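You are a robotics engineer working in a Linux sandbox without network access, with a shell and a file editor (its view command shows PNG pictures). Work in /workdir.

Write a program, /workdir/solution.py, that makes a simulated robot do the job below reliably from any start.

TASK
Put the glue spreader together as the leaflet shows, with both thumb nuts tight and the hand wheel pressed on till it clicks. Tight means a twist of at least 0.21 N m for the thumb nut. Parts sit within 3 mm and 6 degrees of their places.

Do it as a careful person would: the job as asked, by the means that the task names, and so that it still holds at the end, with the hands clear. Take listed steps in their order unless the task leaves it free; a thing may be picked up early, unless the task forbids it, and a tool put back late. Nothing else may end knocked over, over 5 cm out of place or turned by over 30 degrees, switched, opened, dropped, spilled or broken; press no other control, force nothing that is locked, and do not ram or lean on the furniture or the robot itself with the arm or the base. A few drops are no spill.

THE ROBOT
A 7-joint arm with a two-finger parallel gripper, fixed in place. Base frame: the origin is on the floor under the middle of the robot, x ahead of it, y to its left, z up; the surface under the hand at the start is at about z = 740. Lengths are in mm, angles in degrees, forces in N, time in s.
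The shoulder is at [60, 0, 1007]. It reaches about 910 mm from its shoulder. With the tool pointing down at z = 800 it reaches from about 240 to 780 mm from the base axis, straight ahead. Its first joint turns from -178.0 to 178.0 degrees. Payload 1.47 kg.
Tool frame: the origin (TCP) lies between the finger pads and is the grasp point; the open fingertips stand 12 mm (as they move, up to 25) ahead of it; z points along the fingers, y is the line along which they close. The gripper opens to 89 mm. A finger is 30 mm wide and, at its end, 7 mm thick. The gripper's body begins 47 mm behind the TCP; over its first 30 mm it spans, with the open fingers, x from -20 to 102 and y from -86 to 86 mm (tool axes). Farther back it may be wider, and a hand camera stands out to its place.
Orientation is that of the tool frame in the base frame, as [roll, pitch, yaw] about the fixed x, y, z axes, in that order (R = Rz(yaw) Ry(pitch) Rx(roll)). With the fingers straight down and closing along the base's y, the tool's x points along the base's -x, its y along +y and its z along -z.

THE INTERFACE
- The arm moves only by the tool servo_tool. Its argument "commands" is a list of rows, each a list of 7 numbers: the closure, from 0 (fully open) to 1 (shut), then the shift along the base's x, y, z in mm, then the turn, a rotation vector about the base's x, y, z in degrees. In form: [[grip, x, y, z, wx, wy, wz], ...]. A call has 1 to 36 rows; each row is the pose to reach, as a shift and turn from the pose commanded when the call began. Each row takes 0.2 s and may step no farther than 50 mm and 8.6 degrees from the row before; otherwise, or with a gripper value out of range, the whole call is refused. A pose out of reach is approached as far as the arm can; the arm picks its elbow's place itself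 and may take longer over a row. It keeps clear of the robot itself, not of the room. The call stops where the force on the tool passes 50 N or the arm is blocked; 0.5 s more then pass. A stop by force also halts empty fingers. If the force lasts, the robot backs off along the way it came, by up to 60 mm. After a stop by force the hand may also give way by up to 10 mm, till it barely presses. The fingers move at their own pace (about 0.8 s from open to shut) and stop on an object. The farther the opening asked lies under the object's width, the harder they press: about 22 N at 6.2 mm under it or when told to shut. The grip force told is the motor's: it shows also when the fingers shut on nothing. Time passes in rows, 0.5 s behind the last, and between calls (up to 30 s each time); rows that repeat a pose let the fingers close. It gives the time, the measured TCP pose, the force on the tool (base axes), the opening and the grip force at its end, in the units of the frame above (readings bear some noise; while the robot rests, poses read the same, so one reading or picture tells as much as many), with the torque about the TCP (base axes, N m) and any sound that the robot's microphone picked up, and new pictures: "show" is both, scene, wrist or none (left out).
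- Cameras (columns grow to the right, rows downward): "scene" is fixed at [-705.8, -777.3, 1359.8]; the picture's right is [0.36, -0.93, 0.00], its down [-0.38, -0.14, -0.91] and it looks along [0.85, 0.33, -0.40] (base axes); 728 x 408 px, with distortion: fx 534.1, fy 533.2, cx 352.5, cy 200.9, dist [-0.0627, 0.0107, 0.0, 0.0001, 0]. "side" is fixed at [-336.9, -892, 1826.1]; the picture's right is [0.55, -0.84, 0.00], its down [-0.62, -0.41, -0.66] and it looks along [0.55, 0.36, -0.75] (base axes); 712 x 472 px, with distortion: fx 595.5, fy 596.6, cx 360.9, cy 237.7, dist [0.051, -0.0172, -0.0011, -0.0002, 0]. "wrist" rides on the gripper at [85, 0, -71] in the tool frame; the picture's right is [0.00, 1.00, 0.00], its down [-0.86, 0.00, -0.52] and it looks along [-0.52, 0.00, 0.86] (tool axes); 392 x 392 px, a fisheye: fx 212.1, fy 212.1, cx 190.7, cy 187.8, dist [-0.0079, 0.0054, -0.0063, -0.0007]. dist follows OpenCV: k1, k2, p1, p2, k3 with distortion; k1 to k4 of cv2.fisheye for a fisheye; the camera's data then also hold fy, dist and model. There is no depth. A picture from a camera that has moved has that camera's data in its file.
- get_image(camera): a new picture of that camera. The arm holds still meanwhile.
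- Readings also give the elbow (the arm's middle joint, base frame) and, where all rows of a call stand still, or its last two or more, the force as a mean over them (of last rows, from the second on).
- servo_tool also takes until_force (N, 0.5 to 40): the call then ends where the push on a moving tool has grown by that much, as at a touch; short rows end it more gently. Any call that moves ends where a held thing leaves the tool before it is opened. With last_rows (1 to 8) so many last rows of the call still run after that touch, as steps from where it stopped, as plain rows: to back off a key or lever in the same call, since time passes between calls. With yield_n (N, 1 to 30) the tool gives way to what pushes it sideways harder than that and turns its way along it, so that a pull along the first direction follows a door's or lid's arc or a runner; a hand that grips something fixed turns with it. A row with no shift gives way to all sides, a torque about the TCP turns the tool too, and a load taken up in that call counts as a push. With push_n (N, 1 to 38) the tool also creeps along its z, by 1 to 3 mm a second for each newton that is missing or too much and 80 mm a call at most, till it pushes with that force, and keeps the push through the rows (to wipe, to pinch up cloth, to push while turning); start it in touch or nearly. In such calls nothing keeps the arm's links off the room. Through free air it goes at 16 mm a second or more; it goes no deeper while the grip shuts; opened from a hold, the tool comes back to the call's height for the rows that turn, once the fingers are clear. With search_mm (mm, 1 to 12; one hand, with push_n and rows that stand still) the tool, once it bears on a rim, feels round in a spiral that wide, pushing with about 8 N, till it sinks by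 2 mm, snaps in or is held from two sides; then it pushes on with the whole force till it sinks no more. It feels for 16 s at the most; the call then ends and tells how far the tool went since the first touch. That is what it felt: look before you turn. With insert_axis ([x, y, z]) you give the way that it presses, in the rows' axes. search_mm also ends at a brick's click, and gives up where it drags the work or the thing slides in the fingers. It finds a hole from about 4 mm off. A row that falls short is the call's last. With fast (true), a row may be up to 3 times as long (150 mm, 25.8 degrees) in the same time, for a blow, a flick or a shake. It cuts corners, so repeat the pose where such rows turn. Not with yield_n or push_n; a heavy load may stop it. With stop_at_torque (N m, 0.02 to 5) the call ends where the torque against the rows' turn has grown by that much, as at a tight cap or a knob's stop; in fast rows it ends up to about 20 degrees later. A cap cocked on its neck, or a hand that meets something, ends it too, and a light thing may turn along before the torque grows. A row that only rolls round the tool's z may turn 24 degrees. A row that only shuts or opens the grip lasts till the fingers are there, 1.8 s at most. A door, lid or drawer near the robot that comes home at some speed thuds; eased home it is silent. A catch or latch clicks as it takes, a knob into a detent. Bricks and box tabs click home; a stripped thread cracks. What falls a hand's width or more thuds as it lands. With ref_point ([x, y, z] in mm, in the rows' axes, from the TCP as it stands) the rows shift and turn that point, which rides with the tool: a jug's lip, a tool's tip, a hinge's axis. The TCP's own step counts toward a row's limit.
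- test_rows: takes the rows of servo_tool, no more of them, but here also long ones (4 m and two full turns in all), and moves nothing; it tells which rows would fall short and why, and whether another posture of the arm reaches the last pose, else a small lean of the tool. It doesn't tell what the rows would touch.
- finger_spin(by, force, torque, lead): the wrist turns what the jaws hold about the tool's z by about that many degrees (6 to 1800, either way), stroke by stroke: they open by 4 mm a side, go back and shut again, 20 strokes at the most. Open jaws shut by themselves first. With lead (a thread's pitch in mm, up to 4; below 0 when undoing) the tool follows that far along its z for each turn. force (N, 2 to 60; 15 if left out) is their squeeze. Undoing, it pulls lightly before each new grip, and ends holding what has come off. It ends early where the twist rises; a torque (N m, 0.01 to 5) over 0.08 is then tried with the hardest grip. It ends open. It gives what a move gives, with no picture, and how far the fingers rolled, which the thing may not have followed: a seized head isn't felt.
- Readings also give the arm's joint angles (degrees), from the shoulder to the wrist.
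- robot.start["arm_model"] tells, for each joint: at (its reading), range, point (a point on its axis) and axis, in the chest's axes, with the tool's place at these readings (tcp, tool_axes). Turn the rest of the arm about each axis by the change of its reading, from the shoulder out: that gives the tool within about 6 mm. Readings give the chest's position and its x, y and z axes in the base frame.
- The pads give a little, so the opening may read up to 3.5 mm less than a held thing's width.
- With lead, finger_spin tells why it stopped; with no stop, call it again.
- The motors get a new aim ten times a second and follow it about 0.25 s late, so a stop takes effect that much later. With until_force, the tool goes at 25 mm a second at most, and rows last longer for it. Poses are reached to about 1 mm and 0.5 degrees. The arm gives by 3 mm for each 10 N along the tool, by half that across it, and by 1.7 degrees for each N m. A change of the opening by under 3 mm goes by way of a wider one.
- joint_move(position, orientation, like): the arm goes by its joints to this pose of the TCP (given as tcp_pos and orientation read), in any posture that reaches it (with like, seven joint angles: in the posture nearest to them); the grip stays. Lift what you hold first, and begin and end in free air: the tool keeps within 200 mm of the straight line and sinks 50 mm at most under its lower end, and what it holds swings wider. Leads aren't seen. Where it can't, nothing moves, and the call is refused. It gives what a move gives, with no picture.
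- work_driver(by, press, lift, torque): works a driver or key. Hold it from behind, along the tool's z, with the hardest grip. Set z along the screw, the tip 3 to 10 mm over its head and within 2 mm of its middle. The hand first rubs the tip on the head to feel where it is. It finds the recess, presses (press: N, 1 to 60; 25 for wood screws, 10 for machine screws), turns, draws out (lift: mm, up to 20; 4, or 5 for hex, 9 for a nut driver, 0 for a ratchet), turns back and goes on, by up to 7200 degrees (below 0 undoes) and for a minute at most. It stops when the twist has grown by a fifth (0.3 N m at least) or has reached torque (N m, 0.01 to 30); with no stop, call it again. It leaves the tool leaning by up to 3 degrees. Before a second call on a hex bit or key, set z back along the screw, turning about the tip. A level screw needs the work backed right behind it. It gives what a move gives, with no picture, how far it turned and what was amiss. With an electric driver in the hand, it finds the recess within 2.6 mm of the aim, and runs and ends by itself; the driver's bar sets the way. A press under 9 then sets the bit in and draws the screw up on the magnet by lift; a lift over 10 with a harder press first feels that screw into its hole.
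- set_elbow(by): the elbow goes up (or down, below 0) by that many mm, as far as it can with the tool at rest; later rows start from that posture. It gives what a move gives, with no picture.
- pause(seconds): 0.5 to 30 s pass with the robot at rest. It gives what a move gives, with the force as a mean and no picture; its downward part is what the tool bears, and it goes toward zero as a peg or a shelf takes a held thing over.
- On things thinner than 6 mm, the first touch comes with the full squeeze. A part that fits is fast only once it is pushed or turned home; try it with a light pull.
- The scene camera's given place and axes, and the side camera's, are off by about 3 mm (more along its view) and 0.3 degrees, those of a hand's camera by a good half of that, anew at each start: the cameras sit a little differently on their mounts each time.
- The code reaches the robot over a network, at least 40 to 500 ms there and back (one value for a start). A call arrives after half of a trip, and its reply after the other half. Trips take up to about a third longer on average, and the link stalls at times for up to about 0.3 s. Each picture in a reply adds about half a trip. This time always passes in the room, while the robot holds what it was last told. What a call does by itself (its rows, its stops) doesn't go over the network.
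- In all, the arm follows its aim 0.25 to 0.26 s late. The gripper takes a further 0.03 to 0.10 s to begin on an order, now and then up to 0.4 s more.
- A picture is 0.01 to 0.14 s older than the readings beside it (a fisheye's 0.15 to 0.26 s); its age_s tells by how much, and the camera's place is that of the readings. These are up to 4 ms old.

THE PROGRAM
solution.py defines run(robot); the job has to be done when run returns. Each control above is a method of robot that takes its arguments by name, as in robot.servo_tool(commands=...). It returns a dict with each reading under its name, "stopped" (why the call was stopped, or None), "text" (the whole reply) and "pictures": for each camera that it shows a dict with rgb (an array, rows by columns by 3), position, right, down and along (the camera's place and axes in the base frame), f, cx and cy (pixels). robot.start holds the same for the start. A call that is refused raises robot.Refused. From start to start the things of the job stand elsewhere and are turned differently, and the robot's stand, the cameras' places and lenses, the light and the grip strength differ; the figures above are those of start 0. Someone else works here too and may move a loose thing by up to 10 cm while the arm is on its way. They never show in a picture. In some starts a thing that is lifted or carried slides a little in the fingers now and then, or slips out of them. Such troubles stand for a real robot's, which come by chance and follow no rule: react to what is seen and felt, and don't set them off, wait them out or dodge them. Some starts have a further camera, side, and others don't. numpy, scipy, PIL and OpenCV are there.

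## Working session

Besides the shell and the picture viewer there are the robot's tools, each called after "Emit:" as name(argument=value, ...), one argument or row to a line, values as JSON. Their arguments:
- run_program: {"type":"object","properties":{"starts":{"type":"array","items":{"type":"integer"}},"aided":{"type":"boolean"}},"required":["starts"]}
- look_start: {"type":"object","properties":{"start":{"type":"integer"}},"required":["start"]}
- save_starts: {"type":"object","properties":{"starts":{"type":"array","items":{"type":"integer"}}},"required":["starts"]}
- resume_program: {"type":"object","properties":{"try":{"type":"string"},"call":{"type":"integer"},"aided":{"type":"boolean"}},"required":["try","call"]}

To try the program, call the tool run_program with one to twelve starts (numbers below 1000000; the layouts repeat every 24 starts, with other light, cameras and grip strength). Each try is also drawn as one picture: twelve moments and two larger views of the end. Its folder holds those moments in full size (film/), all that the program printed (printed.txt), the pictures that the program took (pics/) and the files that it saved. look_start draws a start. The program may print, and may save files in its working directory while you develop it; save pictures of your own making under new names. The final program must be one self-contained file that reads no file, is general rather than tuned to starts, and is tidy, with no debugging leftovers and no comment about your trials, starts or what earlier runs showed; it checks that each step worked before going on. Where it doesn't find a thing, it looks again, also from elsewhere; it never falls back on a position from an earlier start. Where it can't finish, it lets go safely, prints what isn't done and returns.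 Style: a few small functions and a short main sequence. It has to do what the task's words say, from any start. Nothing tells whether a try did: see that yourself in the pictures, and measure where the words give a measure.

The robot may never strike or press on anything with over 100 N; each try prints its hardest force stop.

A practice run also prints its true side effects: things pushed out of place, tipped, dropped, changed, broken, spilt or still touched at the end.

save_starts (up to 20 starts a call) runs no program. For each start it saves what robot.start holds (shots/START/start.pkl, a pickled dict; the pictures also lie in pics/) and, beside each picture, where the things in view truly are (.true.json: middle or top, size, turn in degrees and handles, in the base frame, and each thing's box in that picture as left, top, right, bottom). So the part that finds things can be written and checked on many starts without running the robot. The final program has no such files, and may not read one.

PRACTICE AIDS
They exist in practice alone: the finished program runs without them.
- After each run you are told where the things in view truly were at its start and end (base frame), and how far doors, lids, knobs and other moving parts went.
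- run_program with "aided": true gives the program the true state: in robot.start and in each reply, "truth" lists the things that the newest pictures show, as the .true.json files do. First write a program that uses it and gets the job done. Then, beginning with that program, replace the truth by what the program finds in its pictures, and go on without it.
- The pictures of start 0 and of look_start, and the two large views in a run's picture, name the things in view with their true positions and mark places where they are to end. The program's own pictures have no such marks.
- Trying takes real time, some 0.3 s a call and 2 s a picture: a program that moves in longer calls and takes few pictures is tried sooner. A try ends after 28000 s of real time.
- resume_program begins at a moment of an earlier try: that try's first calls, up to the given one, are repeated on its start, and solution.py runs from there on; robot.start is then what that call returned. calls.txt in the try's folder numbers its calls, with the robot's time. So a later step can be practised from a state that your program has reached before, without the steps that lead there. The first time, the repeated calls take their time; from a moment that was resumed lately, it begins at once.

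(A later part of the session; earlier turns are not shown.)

```bash
cd /workdir && wc -l src/*.py && cat src/10_geometry.py src/20_shapes.py src/30_parts.py
```

```text
   72 src/10_geometry.py
  112 src/20_shapes.py
  156 src/30_parts.py
  153 src/40_vision.py
   50 src/45_find.py
  114 src/50_arm.py
  108 src/60_cell.py
  111 src/70_plan.py
  179 src/75_survey.py
  122 src/80_hand.py
  177 src/90_job.py
 1354 total
import functools
import itertools
from collections import namedtuple

import cv2
import numpy as np
from scipy.spatial.transform import Rotation

# ---------------------------------------------------------------- geometry

X, Y, Z = np.eye(3)


def rot(vector):
    """Rotation matrix of a rotation vector in degrees."""
    return cv2.Rodrigues(np.radians(np.asarray(vector, float)))[0]


def rot_vector(matrix):
    return np.degrees(Rotation.from_matrix(matrix).as_rotvec())


def pose(position=(0, 0, 0), turn=(0, 0, 0)):
    """4x4 pose from a position and a rotation vector or matrix."""
    result = np.eye(4)
    result[:3, :3] = rot(turn) if np.ndim(turn) == 1 else turn
    result[:3, 3] = position
    return result


def inv(T):
    return pose(-T[:3, :3].T @ T[:3, 3], T[:3, :3].T)


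def apply(T, points):
    return np.asarray(points, float) @ T[:3, :3].T + T[:3, 3]


def shifted(T, shift):
    return pose(T[:3, 3] + shift, T[:3, :3])


def turned(T, turn, about=None):
    """T turned by a rotation vector in base axes, about a point or its own origin."""
    about = T[:3, 3] if about is None else np.asarray(about, float)
    return pose(about, turn) @ shifted(T, -about)


def norm(v):
    return np.linalg.norm(v, axis=-1)


def unit(v):
    return v / (np.linalg.norm(v, axis=-1, keepdims=True) + 1e-12)


def bearing_of(v):
    return np.degrees(np.arctan2(v[1], v[0]))


def heading(angle):
    return rot(Z * angle)[:, 0]


def wrap(angle, period=360):
    return (angle + period / 2) % period - period / 2


def angle_between(a, b):
    return np.degrees(np.arccos(np.clip(unit(a) @ unit(b), -1, 1)))


# ---------------------------------------------------------------- shapes

class Solid:
    """Convex body between two rings of corners; a smooth one shows only its outline."""

    def __init__(self, low, high, smooth=False, drawn=True):
        middle = (low.mean(0) + high.mean(0)) / 2
        after, high_after = np.roll(low, -1, 0), np.roll(high, -1, 0)
        sides = unit(np.cross(after - low, high - low))
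        sides *= np.sign(((low - middle) * sides).sum(1))[:, None]
        cap = np.tile(unit(high.mean(0) - low.mean(0)), (len(low), 1))
        self.normals = np.r_[sides, cap[:1], -cap[:1]]
        self.offsets = (self.normals * np.r_[low, high[:1], low[:1]]).sum(1)
        self.corners = np.r_[low, high]
        self.skin = np.concatenate([self.corners, (low + high) / 2, (low + after) / 2, (high + high_after) / 2])
        self.edges = [(low, after, sides, -cap, False), (high, high_after, sides, cap, False),
                      (low, high, sides, np.roll(sides, 1, 0), smooth)] if drawn else []

    def depth(self, points):
        """How far points lie inside (below 0: outside)."""
        return (self.offsets - points @ self.normals.T).min(-1)

    def crossing(self, origin, rays):
        """Where the rays origin + t * ray enter and leave the body."""
        rate = rays @ self.normals.T
        t = (self.offsets - origin @ self.normals.T) / np.where(abs(rate) < 1e-9, 1e-9, rate)
        return np.where(rate <= -1e-9, t, -np.inf).max(1), np.where(rate > -1e-9, t, np.inf).min(1)


def ring(centre, radius, axis=2, corners=48, arc=(0, 360)):
    angles = np.radians(np.linspace(*arc, corners + 1))
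    flat = np.c_[radius * np.cos(angles), radius * np.sin(angles), 0 * angles]
    return np.roll(flat, axis + 1, 1) + centre


def box(xs, ys, zs, drawn=True):
    outline = [(xs[i], ys[j]) for i, j in ((0, 0), (1, 0), (1, 1), (0, 1))]
    return Solid(*(np.c_[outline, np.full(4, z)].astype(float) for z in zs), drawn=drawn)


def rod(axis, span, radius, at=(0, 0, 0), end_radius=None, corners=48):
    ends = [np.add(at, np.eye(3)[axis] * s) for s in span]
    radii = radius, end_radius or radius
    return Solid(*(ring(e, r, axis, corners)[:-1] for e, r in zip(ends, radii)), smooth=corners > 12)


def mark(line, normal):
    """A line on a face, such as the rim of a hole."""
    normals = np.tile(normal, (len(line) - 1, 1)).astype(float)
    return line[:-1], line[1:], normals, normals, False


class Shape:
    """A part as a set of solids, with points spread along its edges."""

    def __init__(self, solids, marks=(), step=3.0):
        self.solids = solids
        groups = [(e, s) for s in solids for e in s.edges] + [(m, None) for m in marks]
        columns = []
        for (start, end, left, right, smooth), owner in groups:
            length = norm(end - start)
            count = np.maximum(1, np.round(length / step)).astype(int)
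            edge = np.repeat(np.arange(len(count)), count)
            share = np.concatenate([(np.arange(n) + 0.5) / n for n in count])
            points = start[edge] + share[:, None] * (end - start)[edge]
            free = np.ones(len(edge), bool)
            for other in solids:
                if owner is not None and other is not owner:
                    free &= other.depth(points) < -0.2
            free &= (length[edge] > step / 2) | (edge % max(1, int(step / length.mean())) == 0)
            columns.append([c[free] for c in (points, unit(end - start)[edge], left[edge], right[edge],
                                              np.full(len(edge), smooth))])
        self.points, self.tangents, self.left, self.right, self.smooth = map(np.concatenate, zip(*columns))
        self.corners = np.concatenate([s.corners for s in solids])
        self.middle, self.half = (self.corners.min(0) + self.corners.max(0)) / 2, np.ptp(self.corners, axis=0) / 2
        self.radius = norm(self.corners - self.middle).max()
        probes = np.concatenate([self.corners, self.points])
        self.probes = probes[np.unique(np.round(probes / 4), axis=0, return_index=True)[1]]

    def touches(self, points, margin):
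        for axis in range(3):
            points = points[abs(points[..., axis] - self.middle[axis]) < self.half[axis] + margin]
        return len(points) > 0 and any(solid.depth(points).max() > -margin for solid in self.solids)

    def hides(self, eye, points, margin=1.0):
        """Which points the shape hides from the eye (all in the shape's axes)."""
        rays = points - eye
        hidden, length = np.zeros(len(points), bool), norm(rays)
        if not (norm(np.cross(self.middle - eye, rays)) < self.radius * length).any():
            return hidden
        for solid in self.solids:
            enter, leave = solid.crossing(eye, rays)
            hidden |= ((np.minimum(leave, 1) - enter) * length > margin) & (enter > 0)
        return hidden

    def seen_from(self, eye):
        """Indices of the edge points that an eye sees."""
        rays = unit(eye - self.points)
        left, right = (rays * self.left).sum(1), (rays * self.right).sum(1)
        shown = np.flatnonzero(np.where(self.smooth, left * right < 0, np.maximum(left, right) > 0.05))
        return shown[~self.hides(eye, self.points[shown], np.where(self.smooth[shown], 6, 1))]


def collide(a, at_a, b, at_b, margin):
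    """Whether two shapes come within a margin of each other; the first may have many poses."""
    a_in_b = inv(at_b) @ np.reshape(at_a, (-1, 4, 4))
    a_in_b = a_in_b[norm(a_in_b[:, :3] @ [*a.middle, 1] - b.middle) < a.radius + b.radius + margin]
    turns, shifts = a_in_b[:, :3, :3], a_in_b[:, None, :3, 3]
    return len(a_in_b) > 0 and (a.touches((b.probes - shifts) @ turns, margin)
                                or b.touches(a.probes @ turns.transpose(0, 2, 1) + shifts, margin))


# ---------------------------------------------------------------- the parts
# The frame's axes: x along the rollers toward the hand wheel, y away from the feed table,
# z up from the bench. All other parts have their x along the frame's x when they are fitted.

BENCH = 740.0
POST_X, POST_TOP, STUD_Y, STUD_TOP = 90.3, 137.5, 25.0, 157.0
SIDES = (1, -1)


def frame_shape():
    solids = [box((-108, 108), (-98, 60), (0, 12)), box((-62, 62), (-97, -56), (77, 80.3))]
    for s in SIDES:
        xs = (s * (POST_X - 5.9), s * (POST_X + 5.9))
        solids += [box(xs, (t * 13.7, t * 37), (12, POST_TOP)) for t in SIDES]
        solids += [box(xs, (-13.7, 13.7), (12, 40)), box((s * 45, s * 55), (-89.7, -66.6), (12, 77)),
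                   rod(2, (POST_TOP, STUD_TOP), 3.9, (s * POST_X, s * STUD_Y, 0), corners=24)]
    return Shape(solids)


def pan_shape():
    solids = [box((-58, 58), (-24, 24), (0, 2), drawn=False), box((-62, 62), (-28, 28), (1.5, 2.5))]
    for s in SIDES:
        solids += [box((-60, 60), (s * 27, s * 29), (3, 32), False), box((s * 61, s * 63), (-26, 26), (3, 32), False)]
    corners = np.array([(1, 1, 1), (-1, 1, 1), (-1, -1, 1), (1, -1, 1), (1, 1, 1)])
    return Shape(solids, [mark(corners * size, Z) for size in ((63, 29, 32), (61, 27, 32), (60, 26, 3))])


def bearing_shape(height):
    solids, marks = [box((-10.6, 10.6), (-6.7, 6.7), (6.7 * (height > 30), height - 6.7), drawn=False)], []
    for s in SIDES:
        solids += [box((s * 6.7, s * 10.6), (t * 6.7, t * 17), (0, height)) for t in SIDES]
        solids += [box((-6.7, 6.7), (s * 6.7, s * 13), (0, height))]
        marks += [mark(ring((s * 10.6, 0, height), 6.7, 0, 12, (180, 360)), X * s),
                  mark(ring((s * 10.6, 0, 0), 6.7, 0, 12, (0, 180)) * (1, 1, height > 30), X * s)]
    return Shape(solids, marks, step=1.5)


def roller_shape(driven):
    solids = [rod(0, (-55, 55), 23.9), rod(0, (-104, -78), 5.9), rod(0, (78, 112 if driven else 104), 5.9)]
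    solids += [rod(0, (s * 55, s * 78), 8.9) for s in SIDES] + [rod(0, (112, 128), 3.9)] * driven
    return Shape(solids)


def bridge_shape():
    solids, marks = [box((-75.5, 75.5), (-11.5, 11.5), (22, 30))], []
    for s in SIDES:
        solids += [box((s * 75.5, s * 105), (-36.8, 36.8), (22, 30)), box((s * 85, s * 96), (-12, 12), (0, 22))]
        marks += [mark(ring((s * POST_X, s * STUD_Y, 30), 5.1, corners=16), Z)]
    return Shape(solids, marks)


def nut_shape():
    knob = Solid(*(ring(Z * z, 15, corners=10, arc=(18, 378))[:-1] for z in (5.8, 17)))
    return Shape([knob, rod(2, (0, 5.8), 8.5)], [mark(ring(Z * 17, 4.7, corners=16), Z)], step=1.5)


def wheel_shape():
    knob = -20 * Z
    return Shape([rod(0, (-5.5, 5.5), 28), rod(0, (-10, -5.5), 10), rod(0, (5.5, 15), 2.5, knob, 5),
                  rod(0, (15, 23.5), 5, knob)], step=2)


def leaflet_shape():
    side = np.array([(0, 0, 0), (0, 111, 275), (0, 130, 0)], float)
    sheet = np.array([side[j] + 210 * s * X for j, s in ((0, 1), (1, 1), (1, -1), (0, -1), (0, 1))])
    return Shape([Solid(side - 210 * X, side + 210 * X, drawn=False)], [mark(sheet, unit(Z * 111 - Y * 275))], step=8)


def rack_shape():
    rests = [box((s * 85, s * 95), (y - 12, y + 12), (8, 40)) for s in SIDES for y in (0, -80)]
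    return Shape([box((-125, 125), (-116, 124), (0, 8)), box((-32, -22), (69, 99), (8, 62)), *rests], step=5)


def grips(sites, holds, spins=(0,)):
    """Tool poses all round a part, in its axes.

    A site is (point, closing axis, width, cost); a hold says how far the fingertips reach past it and aside of it."""
    result = []
    for (point, closing, width, cost), tilt, side in itertools.product(sites, np.arange(-180, 180, 7.5), SIDES):
        along, across = rot(closing * tilt) @ -Z, closing * side
        at_site = pose(point, np.c_[np.cross(across, along), across, along])
        for (bite, aside), spin in itertools.product(holds, spins):
            tool = pose(turn=X * spin) @ at_site @ pose((aside, 0, bite - tip_reach(width)))
            result.append(Grip(tool, width, cost + (holds[0][0] - bite) / 6 + (aside / 6) ** 2))
    return result


def tip_reach(opening):
    """How far the fingertips stand ahead of the TCP."""
    return np.sqrt(55.0 ** 2 - (opening / 2 - 9) ** 2) - 30


@functools.cache
def hand_shape(opening):
    """The gripper with its camera, in tool axes."""
    def slab(xs, ys, z):
        return box(xs, ys, (z, z + 1)).corners[:4]

    tip, pad = tip_reach(opening), opening / 2
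    solids = [Solid(slab((-20, 29), (-50, 50), -46), slab((-38, 38), (-50, 50), -150)),
              rod(2, (-260, -150), 48, corners=12), box((-58, -25), (-17, 17), (-117, -75)),
              box((75, 111), (-15, 15), (-96, -60)), box((38, 75), (-6, 6), (-122, -88))]
    for s in SIDES:
        def span(inner, outer):
            return s * (pad + inner), s * (pad + outer)
        solids += [Solid(slab((-15, 15), span(0, 7), tip), slab((-15, 15), span(0, 13), tip - 37)),
                   Solid(slab((-15, 15), span(3, 19), tip - 37), slab((-15, 15), span(8 - pad, 48), tip - 68))]
    return Shape(solids, step=6)


Grip = namedtuple("Grip", "tool width cost")
# twins: the poses in which a part looks the same; rests: the turns in which it can lie, the usual one first
Part = namedtuple("Part", "shape colour count twins rests grips", defaults=(1, [np.eye(4)], [0 * X], []))
LOOSE_GRIP = 20  # grips that cost this much only serve to move a part about the bench
HALF_TURNS = [pose(turn=Z * a) for a in (0, 180)]
SPINS = [pose(turn=X * a) for a in range(0, 360, 10)]
ANY_SIDE = [0 * X, 90 * X, 90 * Y, 180 * X]
SMALL_HOLDS = [(5, 0), (1, 0), *itertools.product((5, 1), (-12, -6, 6, 12))]
PAN_SITES = ([((x, s * 28, 24), Y, 2, 1 + abs(x) / 30) for x in (0, 38, -38) for s in SIDES]
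             + [((s * 62, 0, 24), X, 2, 3) for s in SIDES] + [((x, 0, 24), Y, 58, abs(x) / 30) for x in (0, 38, -38)]
             + [((x, 0, 8), Y, 58, LOOSE_GRIP) for x in (0, 50, -50)])
BRIDGE_SITES = ([((x, 0, 26), Y, 23, abs(x) / 15) for x in (0, 25, -25, 50, -50)]
                + [((s * POST_X, t * 29, 26), X, 29.5, 8) for s in SIDES for t in SIDES])
ROLLER_GRIPS = grips([((x, 0, 0), Y, 48, abs(x) / 5) for x in (0, 10, -10)], [(9, 0), (6, 0)])


def bearing_sites(height):
    point = (0, 0, height)
    return [(point, X, 21.2, 0), (point, Y, 34, 1), *((point, unit(X + s * Y), 39, LOOSE_GRIP) for s in SIDES)]


PARTS = {
    "leaflet": Part(leaflet_shape(), "white"),
    "rack": Part(rack_shape(), "wood"),
    "frame": Part(frame_shape(), "green", grips=grips([((s * POST_X, 0, 112), Y, 74, 0) for s in SIDES], [(4, 0), (0, 0)])),
    "pan": Part(pan_shape(), "yellow", 1, HALF_TURNS, ANY_SIDE, grips(PAN_SITES, [(0, 0), (-2, 0)])),
    "bridge": Part(bridge_shape(), "pale", 1, HALF_TURNS, [0 * X, 42 * X, 90 * X, 180 * X], grips(BRIDGE_SITES, [(9, 0), (5, 0), (1, 0)])),
    "rubber roller": Part(roller_shape(False), "red", 1, [h @ s for h in HALF_TURNS for s in SPINS], grips=ROLLER_GRIPS),
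    "grooved roller": Part(roller_shape(True), "pale", 1, SPINS, grips=ROLLER_GRIPS),
    "hand wheel": Part(wheel_shape(), "dark", rests=[0 * Y, -90 * Y, 113 * Y],
                       grips=grips([((x, 0, 0), Y, 56, abs(x) / 6) for x in (0, 4, 8)], [(10, 0), (4, 0)], range(0, 180, 15))),
    "tall bearing": Part(bearing_shape(50), "pale", 2, [h @ f for h in HALF_TURNS for f in (pose(), pose(50 * Z, 180 * X))],
                         ANY_SIDE[:3], grips(bearing_sites(42), [(9, 0), (6, 0), (2, 0), (2, 7), (2, -7)])),
    "brass bearing": Part(bearing_shape(18), "yellow", 2, HALF_TURNS, ANY_SIDE, grips(bearing_sites(11), SMALL_HOLDS)),
    "thumb nut": Part(nut_shape(), "dark", 2, [pose(turn=Z * a) for a in range(0, 360, 36)], [0 * X, 90 * Y, 180 * X],
                      grips([((0, 0, 11), X, 28.5, 0)], SMALL_HOLDS)),
}
IN_RACK = {"rubber roller": pose((0, 0, 39)), "grooved roller": pose((0, -80, 39)), "hand wheel": pose((-7, 84, 47))}


def resting(name, turn, yaws):
    """The poses of a part that lies on the bench with this turn, its middle over the origin."""
    shape, poses = PARTS[name].shape, [pose(turn=rot(Z * yaw) @ rot(turn)) for yaw in yaws]
    return [shifted(T, (*-apply(T, shape.middle)[:2], BENCH - apply(T, shape.corners)[:, 2].min())) for T in poses]
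```

```bash
cd /workdir && cat src/40_vision.py src/45_find.py
```

```text
# ---------------------------------------------------------------- seeing

# Ranges of log(red / green), log(blue / green) and log(green), each counted from the bench's own.
COLOURS = {"green": ((-9, -0.65), (-0.1, 1.2), (-9, 9)), "yellow": ((-0.25, 0.8), (-9, -0.4), (-9, 9)),
           "red": ((0.8, 9), (-0.2, 9), (-9, 9)), "pale": ((-0.8, 0.1), (0.3, 1.3), (-1.6, 9)),
           "dark": ((-0.62, 0.2), (0.25, 1.3), (-9, -0.5)), "wood": ((-0.15, 0.5), (-0.4, 0.25), (-9, 9)),
           "white": ((-0.8, 0.1), (0.3, 1.3), (0.2, 9))}
ON_BENCH = np.array([50, 50, 0.02, 0.01, 0.01, 30])  # how far a fit may shift (mm) and turn (degrees) a thing
Mask = namedtuple("Mask", "patches sizes centres")  # patches: a number for each pixel, 0 for other colours, -1 if hidden


class View:
    """One picture of the hand's fisheye camera."""

    def __init__(self, picture, tool, opening):
        self.light = (picture["rgb"].astype(np.float32) / 255) ** 2.2
        logs = np.log(cv2.GaussianBlur(self.light, (0, 0), 0.8) + 0.002)
        self.tint = logs[..., [0, 2, 1]] - logs[..., 1:2] * (1, 1, 0)
        axes = np.array([picture[k] for k in ("right", "down", "along")], float).T
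        self.told = self.eye = pose(picture["position"], Rotation.from_matrix(axes).as_matrix())
        self.focal, self.centre = np.array([[picture["f"], picture["fy"]], [picture["cx"], picture["cy"]]], float)
        self.bend = [*picture["dist"][::-1], 1]
        self.tool, self.size = tool, np.array(self.light.shape[1::-1])
        self.pixels = np.dstack(np.meshgrid(*map(np.arange, self.size)))
        far = self.eye[:3, 3] + 300 * self.rays(self.pixels[1::3, 1::3])
        hand = hand_shape(round(opening)).hides(apply(inv(tool), self.eye[:3, 3]), apply(inv(tool), far.reshape(-1, 3)))
        hand = cv2.resize(hand.reshape(far.shape[:2]).astype(np.uint8), self.size, interpolation=cv2.INTER_NEAREST)
        self.open = (norm(self.pixels - self.centre) < self.focal[0]) & (cv2.dilate(hand, np.ones((7, 7))) == 0)
        self.opening = opening

    def project(self, points):
        local = apply(inv(self.eye), points)
        off_axis = norm(local[..., :2]) + 1e-9
        angle = np.minimum(np.arctan2(off_axis, local[..., 2]), 1.35)
        return self.centre + self.focal * local[..., :2] * (angle * np.polyval(self.bend, angle ** 2) / off_axis)[..., None]

    def rays(self, pixels):
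        flat = (np.asarray(pixels, float) - self.centre) / self.focal
        bent = angle = norm(flat) + 1e-9
        for _ in range(3):
            angle = bent / np.polyval(self.bend, np.minimum(angle, 1.1) ** 2)
        return np.concatenate([flat * (np.sin(angle) / bent)[..., None], np.cos(angle)[..., None]], -1) @ self.eye[:3, :3].T

    def on_level(self, pixels, height):
        rays = self.rays(pixels)
        return self.eye[:3, 3] + rays * ((height - self.eye[2, 3]) / np.minimum(rays[..., 2:], -0.05))

    def coloured(self, colour, bench_tint):
        low, high = np.array(COLOURS[colour]).T + bench_tint
        return ((self.tint > low) & (self.tint < high)).all(-1)

    def outline(self, shape, T):
        """The pixels that a shape covers."""
        mask = np.zeros(self.size[::-1], np.uint8)
        for solid in shape.solids:
            corners = np.round(16 * self.project(apply(T, solid.skin))).astype(np.int32)
            cv2.fillConvexPoly(mask, cv2.convexHull(corners), 1, shift=4)
        return mask > 0

    def edge_offsets(self, pixels, normals, reach):
        """How far along each normal the nearest strong edge lies, and its contrast."""
        steps = np.arange(-reach - 1, reach + 1.01, 0.5)
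        across = pixels[:, None] + steps[:, None] * normals[:, None]
        lines = [(across + k * normals[:, None, ::-1] * (1, -1)).astype(np.float32) for k in (-1, 0, 1)]
        profile = sum(cv2.remap(self.light, q[..., 0], q[..., 1], cv2.INTER_CUBIC) for q in lines) / 3
        slope, steps = norm(profile[:, 2:] - profile[:, :-2]), steps[1:-1]
        peaks = (slope[:, 1:-1] >= slope[:, 2:]) & (slope[:, 1:-1] > slope[:, :-2])
        merit = peaks * slope[:, 1:-1] * np.exp(-(steps[1:-1] / reach) ** 2)
        row, best = np.arange(len(pixels)), merit.argmax(1) + 1
        before, at, after = (slope[row, best + k] for k in (-1, 0, 1))
        offsets = steps[best] + np.clip(0.25 * (before - after) / (before - 2 * at + after - 1e-9), -0.25, 0.25)
        return offsets, (merit.max(1) > 0) * 0.6 * at / (norm(profile[row, best + 1]) + 0.02) ** 0.55

    def edges(self, shape, T, covers, reach):
        """A shape's visible edge points, with pixel offset, weight, and pixels gained per mm of shift."""
        eye = self.eye[:3, 3]
        shown = shape.seen_from(apply(inv(T), eye))
        pixels = self.project(apply(T, shape.points[shown]))
        shown = shown[(norm(pixels - self.centre) < self.focal[0]) & ((pixels > 5) & (pixels < self.size - 6)).all(1)]
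        for cover, at in [(hand_shape(round(self.opening)), self.tool), *covers]:
            shown = shown[~cover.hides(apply(inv(at), eye), apply(inv(at) @ T, shape.points[shown]))]
        points = apply(T, shape.points[shown])
        if not len(points):
            return points, np.zeros(0), np.zeros(0), points
        pixels = self.project(points)
        flow = np.stack([self.project(points + 0.1 * axis) - pixels for axis in (X, Y, Z)], 1) / 0.1
        normals = unit(np.einsum("ni,nij->nj", shape.tangents[shown] @ T[:3, :3].T, flow))[:, ::-1] * (1, -1)
        offsets, contrast = self.edge_offsets(pixels, normals, reach)
        return points, offsets, np.clip((contrast - 0.008) / 0.04, 0, 1), np.einsum("nij,nj->ni", flow, normals)


def twist_rows(points, gain, T):
    """How the offsets change as the points shift and turn with the axes T."""
    return np.c_[gain @ T[:3, :3], np.radians(np.cross(points - T[:3, 3], gain)) @ T[:3, :3]]


def robust_solve(rows, offsets, weights, freedom, tolerance, so_far=0):
    """The step that best explains the offsets, given how free each unknown is and how far it has gone."""
    step, weights = np.zeros(rows.shape[1]), weights * min(1, 150 / (weights.sum() + 1))
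    for _ in range(6):
        weighted = rows.T * weights / (1 + ((offsets - rows @ step) / tolerance) ** 2)
        step = np.linalg.solve(weighted @ rows + np.diag(freedom ** -2.0), weighted @ offsets - so_far / freedom ** 2)
    return step


def fit(views, shape, T, covers=(), freedom=ON_BENCH, axes=np.eye(3), reaches=(5, 3, 2, 1.5)):
    """Lay a shape's edges on the pictures; returns its pose and the share of edges that match."""
    so_far = np.zeros(6)
    for reach in reaches:
        points, offsets, weights, gain = map(np.concatenate, zip(*(v.edges(shape, T, covers, reach) for v in views)))
        if len(points) < 12:
            return T, 0.0
        pivot = pose(apply(T, shape.middle), axes)
        rows = twist_rows(points, gain, pivot)
        step = robust_solve(rows, offsets, weights, freedom, max(0.3, reach / 5), so_far)
        T, so_far = pivot @ pose(step[:3], step[3:]) @ inv(pivot) @ T, so_far + step
    return T, float(np.mean(weights * np.exp(-((offsets - rows @ step) / 0.7) ** 2)))


def fit_mount(views, shape, T, covers):
    """Fit the camera's seat on the hand along with the pose of a thing seen from several sides."""
    mount = inv(views[0].told) @ views[0].eye
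    for reach in (5, 4, 3, 2, 2, 1.5):
        parts = []
        for view in views:
            view.eye = view.told @ mount
            points, offsets, weights, gain = view.edges(shape, T, covers, reach)
            parts.append((np.c_[twist_rows(points, gain, T), -twist_rows(points, gain, view.eye)], offsets, weights))
        freedom = np.r_[50, 50, 0.01, 0.01, 0.01, 30, [10] * 3, [2] * 3]
        step = robust_solve(*map(np.concatenate, zip(*parts)), freedom, max(0.3, reach / 5))
        T, mount = T @ pose(step[:3], step[3:6]), mount @ pose(step[6:9], step[9:])
    return T, mount


def blobs(view, mask, height, least):
    """Where the patches of a mask lie if they are at this height, largest first."""
    points = view.on_level(mask.centres[1:], height)
    areas = mask.sizes[1:] * (norm(points - view.eye[:3, 3]) / view.focal[0]) ** 2
    return [points[i] for i in np.argsort(-areas) if areas[i] > least]


def slide_outline(view, evidence, shape, T, reach):
    """Shift a pose so that its outline holds the most evidence and its surround the least."""
    inside = view.outline(shape, T).astype(np.uint8)
    surround = cv2.dilate(inside, np.ones((7, 7))) - inside
    left, top, width, height = cv2.boundingRect(inside + surround)
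    if inside.sum() < 20 or not surround.any():
        return T, 0.0
    template = (inside / inside.sum() - 0.7 * surround / surround.sum())[top:top + height, left:left + width]
    window = np.pad(evidence, reach)[top:top + height + 2 * reach, left:left + width + 2 * reach]
    _, score, _, shift = cv2.minMaxLoc(cv2.matchTemplate(window, template.astype(np.float32), cv2.TM_CCORR))
    middle = apply(T, shape.middle)
    return shifted(T, view.on_level(view.project(middle) + shift - reach, middle[2]) - middle), score


def agreement(views, masks, shape, T):
    """How well a pose's outlines match the colour patches that they lie on, from 0 to 1."""
    total, weights = 0, 3
    for view, mask in zip(views, masks):
        under = mask.patches[view.outline(shape, T)]
        visible, hits = (under >= 0).sum(), under[under > 0]
        total += np.sqrt(visible) * len(hits) / (visible + mask.sizes[np.unique(hits)].sum() - len(hits) + 1)
        weights += np.sqrt(visible)
    return total / weights


def climb(views, masks, shape, T, shifts=(X, Y), turns=(Z,)):
    """Shift and turn a pose for as long as it agrees better."""
    best, step = agreement(views, masks, shape, T), shape.radius / 6
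    while step > 2.5:
        moves = [shifted(T, s * step * axis) for s in SIDES for axis in shifts]
        moves += [turned(T, axis * np.degrees(s * step / shape.radius), apply(T, shape.middle)) for s in SIDES for axis in turns]
        scores = [agreement(views, masks, shape, move) for move in moves]
        if max(scores) > best + 0.002:
            best, T = max(scores), moves[np.argmax(scores)]
        else:
            step /= 2
    return T


def search(views, masks, shape, rests, covers, allowed):
    """Every pose in which the pictures may show a shape, as (score, pose), the best first."""
    found, tried, sides = [], [], np.sort(2 * shape.half)
    seeds = [(norm(view.project(point) - view.centre), point, view, mask) for view, mask in zip(views, masks)
             for point in blobs(view, mask, apply(rests[0], shape.middle)[2], 0.07 * sides[1] * sides[2])]
    for _, point, view, mask in sorted(seeds, key=lambda seed: seed[0]):
        if not allowed(point) or sum(weight for weight, p in tried if norm(p - point) < shape.radius) >= 3:
            continue
        reach = int(4 + 0.5 * shape.radius * view.focal[0] / norm(point - view.eye[:3, 3]))
        evidence = np.float32(np.where(mask.patches < 0, 0.3, mask.patches > 0))
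        starts = [shifted(rest, (point - apply(rest, shape.middle)) * (1, 1, 0)) for rest in rests]
        tries = sorted((slide_outline(view, evidence, shape, T, reach) for T in starts), key=lambda t: -t[1])
        nearest = sorted(views, key=lambda v: norm(v.project(point) - v.centre))[:3]
        best = 0
        for T, rough in tries[:4]:
            if rough > max(0.3, tries[0][1] - 0.12):
                T, match = fit(nearest, shape, climb(views, masks, shape, T), covers, reaches=(7, 5, 3, 2, 1.5))
                found.append((match * agreement(views, masks, shape, T), T))
                best = max(best, found[-1][0])
        tried.append((3 if best > 0.3 else 1, point))
    return sorted(found, key=lambda f: -f[0])
```

```bash
cd /workdir && cat src/50_arm.py src/60_cell.py
```

```text
# ---------------------------------------------------------------- the arm

SHOULDER = np.array([60.0, 0.0, 1007.0])
HAND_DOWN = np.diag([1.0, -1.0, -1.0])  # fingers down, camera on the far side
FULL_OPENING = 89.0


class Trouble(Exception):
    """A step did not go as planned."""


def to_polar(T):
    """A tool pose as seen from the shoulder: azimuth, radius, height, two leans and roll."""
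    offset = T[:3, 3] - SHOULDER
    azimuth = bearing_of(offset)
    R = rot(-Z * azimuth) @ T[:3, :3] @ HAND_DOWN
    lean = unit(np.cross(Z, R[:, 2])) * angle_between(Z, R[:, 2])
    return np.array([azimuth, norm(offset[:2]), T[2, 3], lean[0], -lean[1], bearing_of(rot(-lean) @ R[:, 0])])


def from_polar(azimuth, radius, height, lean_left=0, lean_out=0, roll=0):
    position = SHOULDER * (1, 1, 0) + radius * heading(azimuth) + Z * height
    return pose(position, rot(Z * azimuth) @ rot((lean_left, -lean_out, 0)) @ rot(Z * roll) @ HAND_DOWN)


def wrist_of(T):
    """Where the wrist is when the arm is stretched, for one tool pose or many."""
    flange, along = T[..., :3, 3] - 247 * T[..., :3, 2], T[..., :3, 2]
    inward = SHOULDER - flange
    return flange + 76 * unit(inward - along * (inward * along).sum(-1, keepdims=True))


def spare_reach(T):
    """How much farther the arm could stretch at this tool pose."""
    return 648 - norm(wrist_of(T) - SHOULDER)


def pulled_in(T, radius=np.inf):
    """A tool pose moved toward the shoulder till it is within this radius and within reach."""
    outward = (T[:3, 3] - SHOULDER) * (1, 1, 0)
    T = shifted(T, -unit(outward) * max(0, norm(outward) - radius))
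    for _ in range(5):
        T = shifted(T, -unit(outward) * max(0, 8 - spare_reach(T)))
    return T


def between(a, b, share):
    turn = rot_vector(b[:3, :3] @ a[:3, :3].T)
    return turned(shifted(a, share * (b[:3, 3] - a[:3, 3])), share * turn)


class Arm:
    def __init__(self, robot):
        self.robot, self.closure = robot, 0.0
        self.note(robot.start)

    def note(self, reply, aim=None):
        """Take in the readings; the measured pose scatters round the commanded one, which rows count from."""
        self.reply, self.width = reply, reply["width"]
        self.pose = pose(reply["tcp_pos"], Rotation.from_euler("xyz", reply["orientation"], True).as_matrix())
        if aim is not None and "on the row's line" in (reply["stopped"] or ""):
            way = (aim - self.aim)[:3, 3]
            self.aim = between(self.aim, aim, np.clip((self.pose - self.aim)[:3, 3] @ way / (way @ way + 1e-9), 0, 1))
        else:
            self.aim = self.pose if aim is None or reply["stopped"] else between(aim, self.pose, 0.15)
        return reply

    def follow(self, poses, **options):
        """Run through the poses; returns why the arm stopped early, if it did."""
        for first in range(0, len(poses), 36):
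            chunk = poses[first:first + 36]
            rows = [[self.closure, *(T - self.aim)[:3, 3], *rot_vector(T[:3, :3] @ self.aim[:3, :3].T)] for T in chunk]
            if self.note(self.robot.servo_tool(commands=np.array(rows).tolist(), **options), chunk[-1])["stopped"]:
                return self.reply["stopped"]
        return None

    def along(self, way, step, **options):
        """Follow way(0..1), easing in and out, in rows of at most `step` mm."""
        marks = [way(s) for s in np.linspace(0, 1, 7)]
        rows = 6 * max(max(norm(b[:3, 3] - a[:3, 3]) / step, norm(rot_vector(b[:3, :3] @ a[:3, :3].T)) / 7.5)
                       for a, b in zip(marks, marks[1:]))
        pace = np.r_[0.3, 0.6, np.ones(int(rows)), 0.6, 0.3] if rows > 1 else np.ones(1)
        return self.follow([way(s) for s in np.cumsum(pace) / pace.sum()], **options)

    def line(self, target, step=25, **options):
        start = self.aim
        return self.along(lambda s: between(start, target, s), step, **options)

    def swing(self, target, step, raised):
        """Move on an arc round the shoulder, each pose raised as needed, without winding the wrist past its stop."""
        start, end = to_polar(self.aim), to_polar(target)
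        if abs(start[5]) > 120 and start[5] * self.reply["joint angles"][6] > 0:
            start[5] -= 360 * np.sign(start[5])
        if abs(end[5]) > 174 and end[5] * start[5] < 0:
            end[5] -= 360 * np.sign(end[5])
        return self.along(lambda s: raised(from_polar(*(start + s * (end - start)))), step)

    def force_at(self, target):
        """The mean force on the tool once it rests at a pose close by."""
        self.follow([target] * 5)
        return np.array(self.reply.get("mean force", self.reply["contact_force"]))

    def set_opening(self, opening):
        self.closure = float(np.clip(1 - opening / FULL_OPENING, 0, 1))
        self.follow([self.aim])

    def unwind(self, target):
        """Go by the joints into the plain posture with the elbow up."""
        azimuth, _, _, _, lean, roll = to_polar(target)
        angles = Rotation.from_matrix(target[:3, :3]).as_euler("xyz", True)
        self.note(self.robot.joint_move(position=target[:3, 3].tolist(), orientation=angles.tolist(),
                                        like=[azimuth, 10, 0, 90, 0, 80 - lean, -roll]), target)


# ---------------------------------------------------------------- the work place

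CLEAR = BENCH + STUD_TOP + 28  # height at which hand and load pass over everything but the leaflet
NEAR = 630  # radius within which they pass the leaflet


class Thing:
    def __init__(self, name, T):
        self.name, self.shape, self.pose, self.fitted = name, PARTS[name].shape, T, False

    @property
    def middle(self):
        return apply(self.pose, self.shape.middle)


def above(T, load=np.zeros((0, 3))):
    """A tool pose raised till the hand and its load (corners in tool axes) are clear of the frame."""
    lowest = apply(T, np.r_[hand_shape(21).corners, load])[:, 2].min()
    return pulled_in(shifted(T, Z * max(0, CLEAR - lowest)))


def backed_off(T):
    return pulled_in(T @ pose(-45 * Z))


class Cell:
    """The arm, and what is known of the things round it."""

    def __init__(self, robot):
        self.arm, self.things, self.mount = Arm(robot), [], np.eye(4)
        self.frame = self.held = self.grip = self.bench_tint = self.bench = self.bare = None

    def named(self, name):
        return [thing for thing in self.things if thing.name == name]

    def lacks(self, name):
        return len(self.named(name)) < PARTS[name].count

    def others(self, but=None):
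        return [thing for thing in self.things if thing is not but]

    def covers(self, but=None):
        return [(thing.shape, thing.pose) for thing in self.others(but)]

    def on_bench(self, point, margin=0):
        return cv2.pointPolygonTest(self.bench, tuple(map(float, point[:2])), True) > margin

    def check(self, stopped=None):
        """Make sure that a move ran through, and that the part is still in the fingers."""
        if self.held and (self.arm.width < self.grip.width / 2 or "left the tool" in (self.arm.reply["stopped"] or "")):
            thing, self.held = self.held, None
            self.things.remove(thing)
            raise Trouble(f"the {thing.name} slipped out of the fingers")
        if stopped:
            raise Trouble(f"the arm was stopped: {stopped}")

    def move(self, target):
        self.check(self.arm.line(target))

    def touch(self, target, step=5, force=8):
        """Move till the target or a touch; tells whether there was one."""
        stopped = self.arm.line(target, step, until_force=force)
        self.check()
        return bool(stopped)

    def creep(self, target, force=8):
        if self.touch(target, force=force):
            raise Trouble("something is in the way")

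    def travel(self, target):
        """Rise, swing over everything and stop above the target."""
        arm = self.arm
        load = apply(inv(self.grip.tool), self.held.shape.corners) if self.held else np.zeros((0, 3))
        raised, step = functools.partial(above, load=load), 20 if self.held else 40
        line, swing = functools.partial(arm.line, step=step), functools.partial(arm.swing, step=step, raised=raised)
        start, end = raised(arm.pose), raised(target)
        for move, T in ((line, start), (line, pulled_in(start, NEAR)), (swing, pulled_in(end, NEAR)), (line, end)):
            if not np.allclose(T[:3], arm.pose[:3], atol=(0.03, 0.03, 0.03, 3)):
                self.check(move(T))

    def look(self):
        view = View(self.arm.robot.get_image(camera="wrist")["pictures"]["wrist"], self.arm.pose, self.arm.width)
        view.eye = view.told @ self.mount
        if self.held:
            self.held.pose = self.arm.pose @ inv(self.grip.tool)
        return view

    def look_from(self, T):
        self.travel(T)
        return self.look()

    def mask(self, view, name, but=None):
        """The patches of this part's colour, leaving out what the hand and known things hide."""
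        shown, hidden = view.coloured(PARTS[name].colour, self.bench_tint), ~view.open
        for thing in self.others(but):
            if not (thing.name == "rack" and name in IN_RACK):
                alike = thing.name in ("leaflet", "rack") or PARTS[name].colour in ("pale", "dark", PARTS[thing.name].colour)
                hidden = hidden | view.outline(thing.shape, thing.pose) & (alike | ~shown)
        closed = cv2.morphologyEx(np.uint8(shown), cv2.MORPH_CLOSE, np.ones((15, 15) if name == "leaflet" else (3, 3)))
        _, patches, stats, centres = cv2.connectedComponentsWithStats(closed & ~hidden)
        return Mask(np.where(hidden, -1, patches), stats[:, cv2.CC_STAT_AREA], centres)

    def refit(self, thing, views):
        """Fit a known thing anew; returns how well the pictures show it, and its pose."""
        T, match = fit(views, thing.shape, thing.pose, self.covers(thing), reaches=(7, 4, 3, 2, 1.5))
        return match * agreement(views, [self.mask(view, thing.name, thing) for view in views], thing.shape, T), T
```

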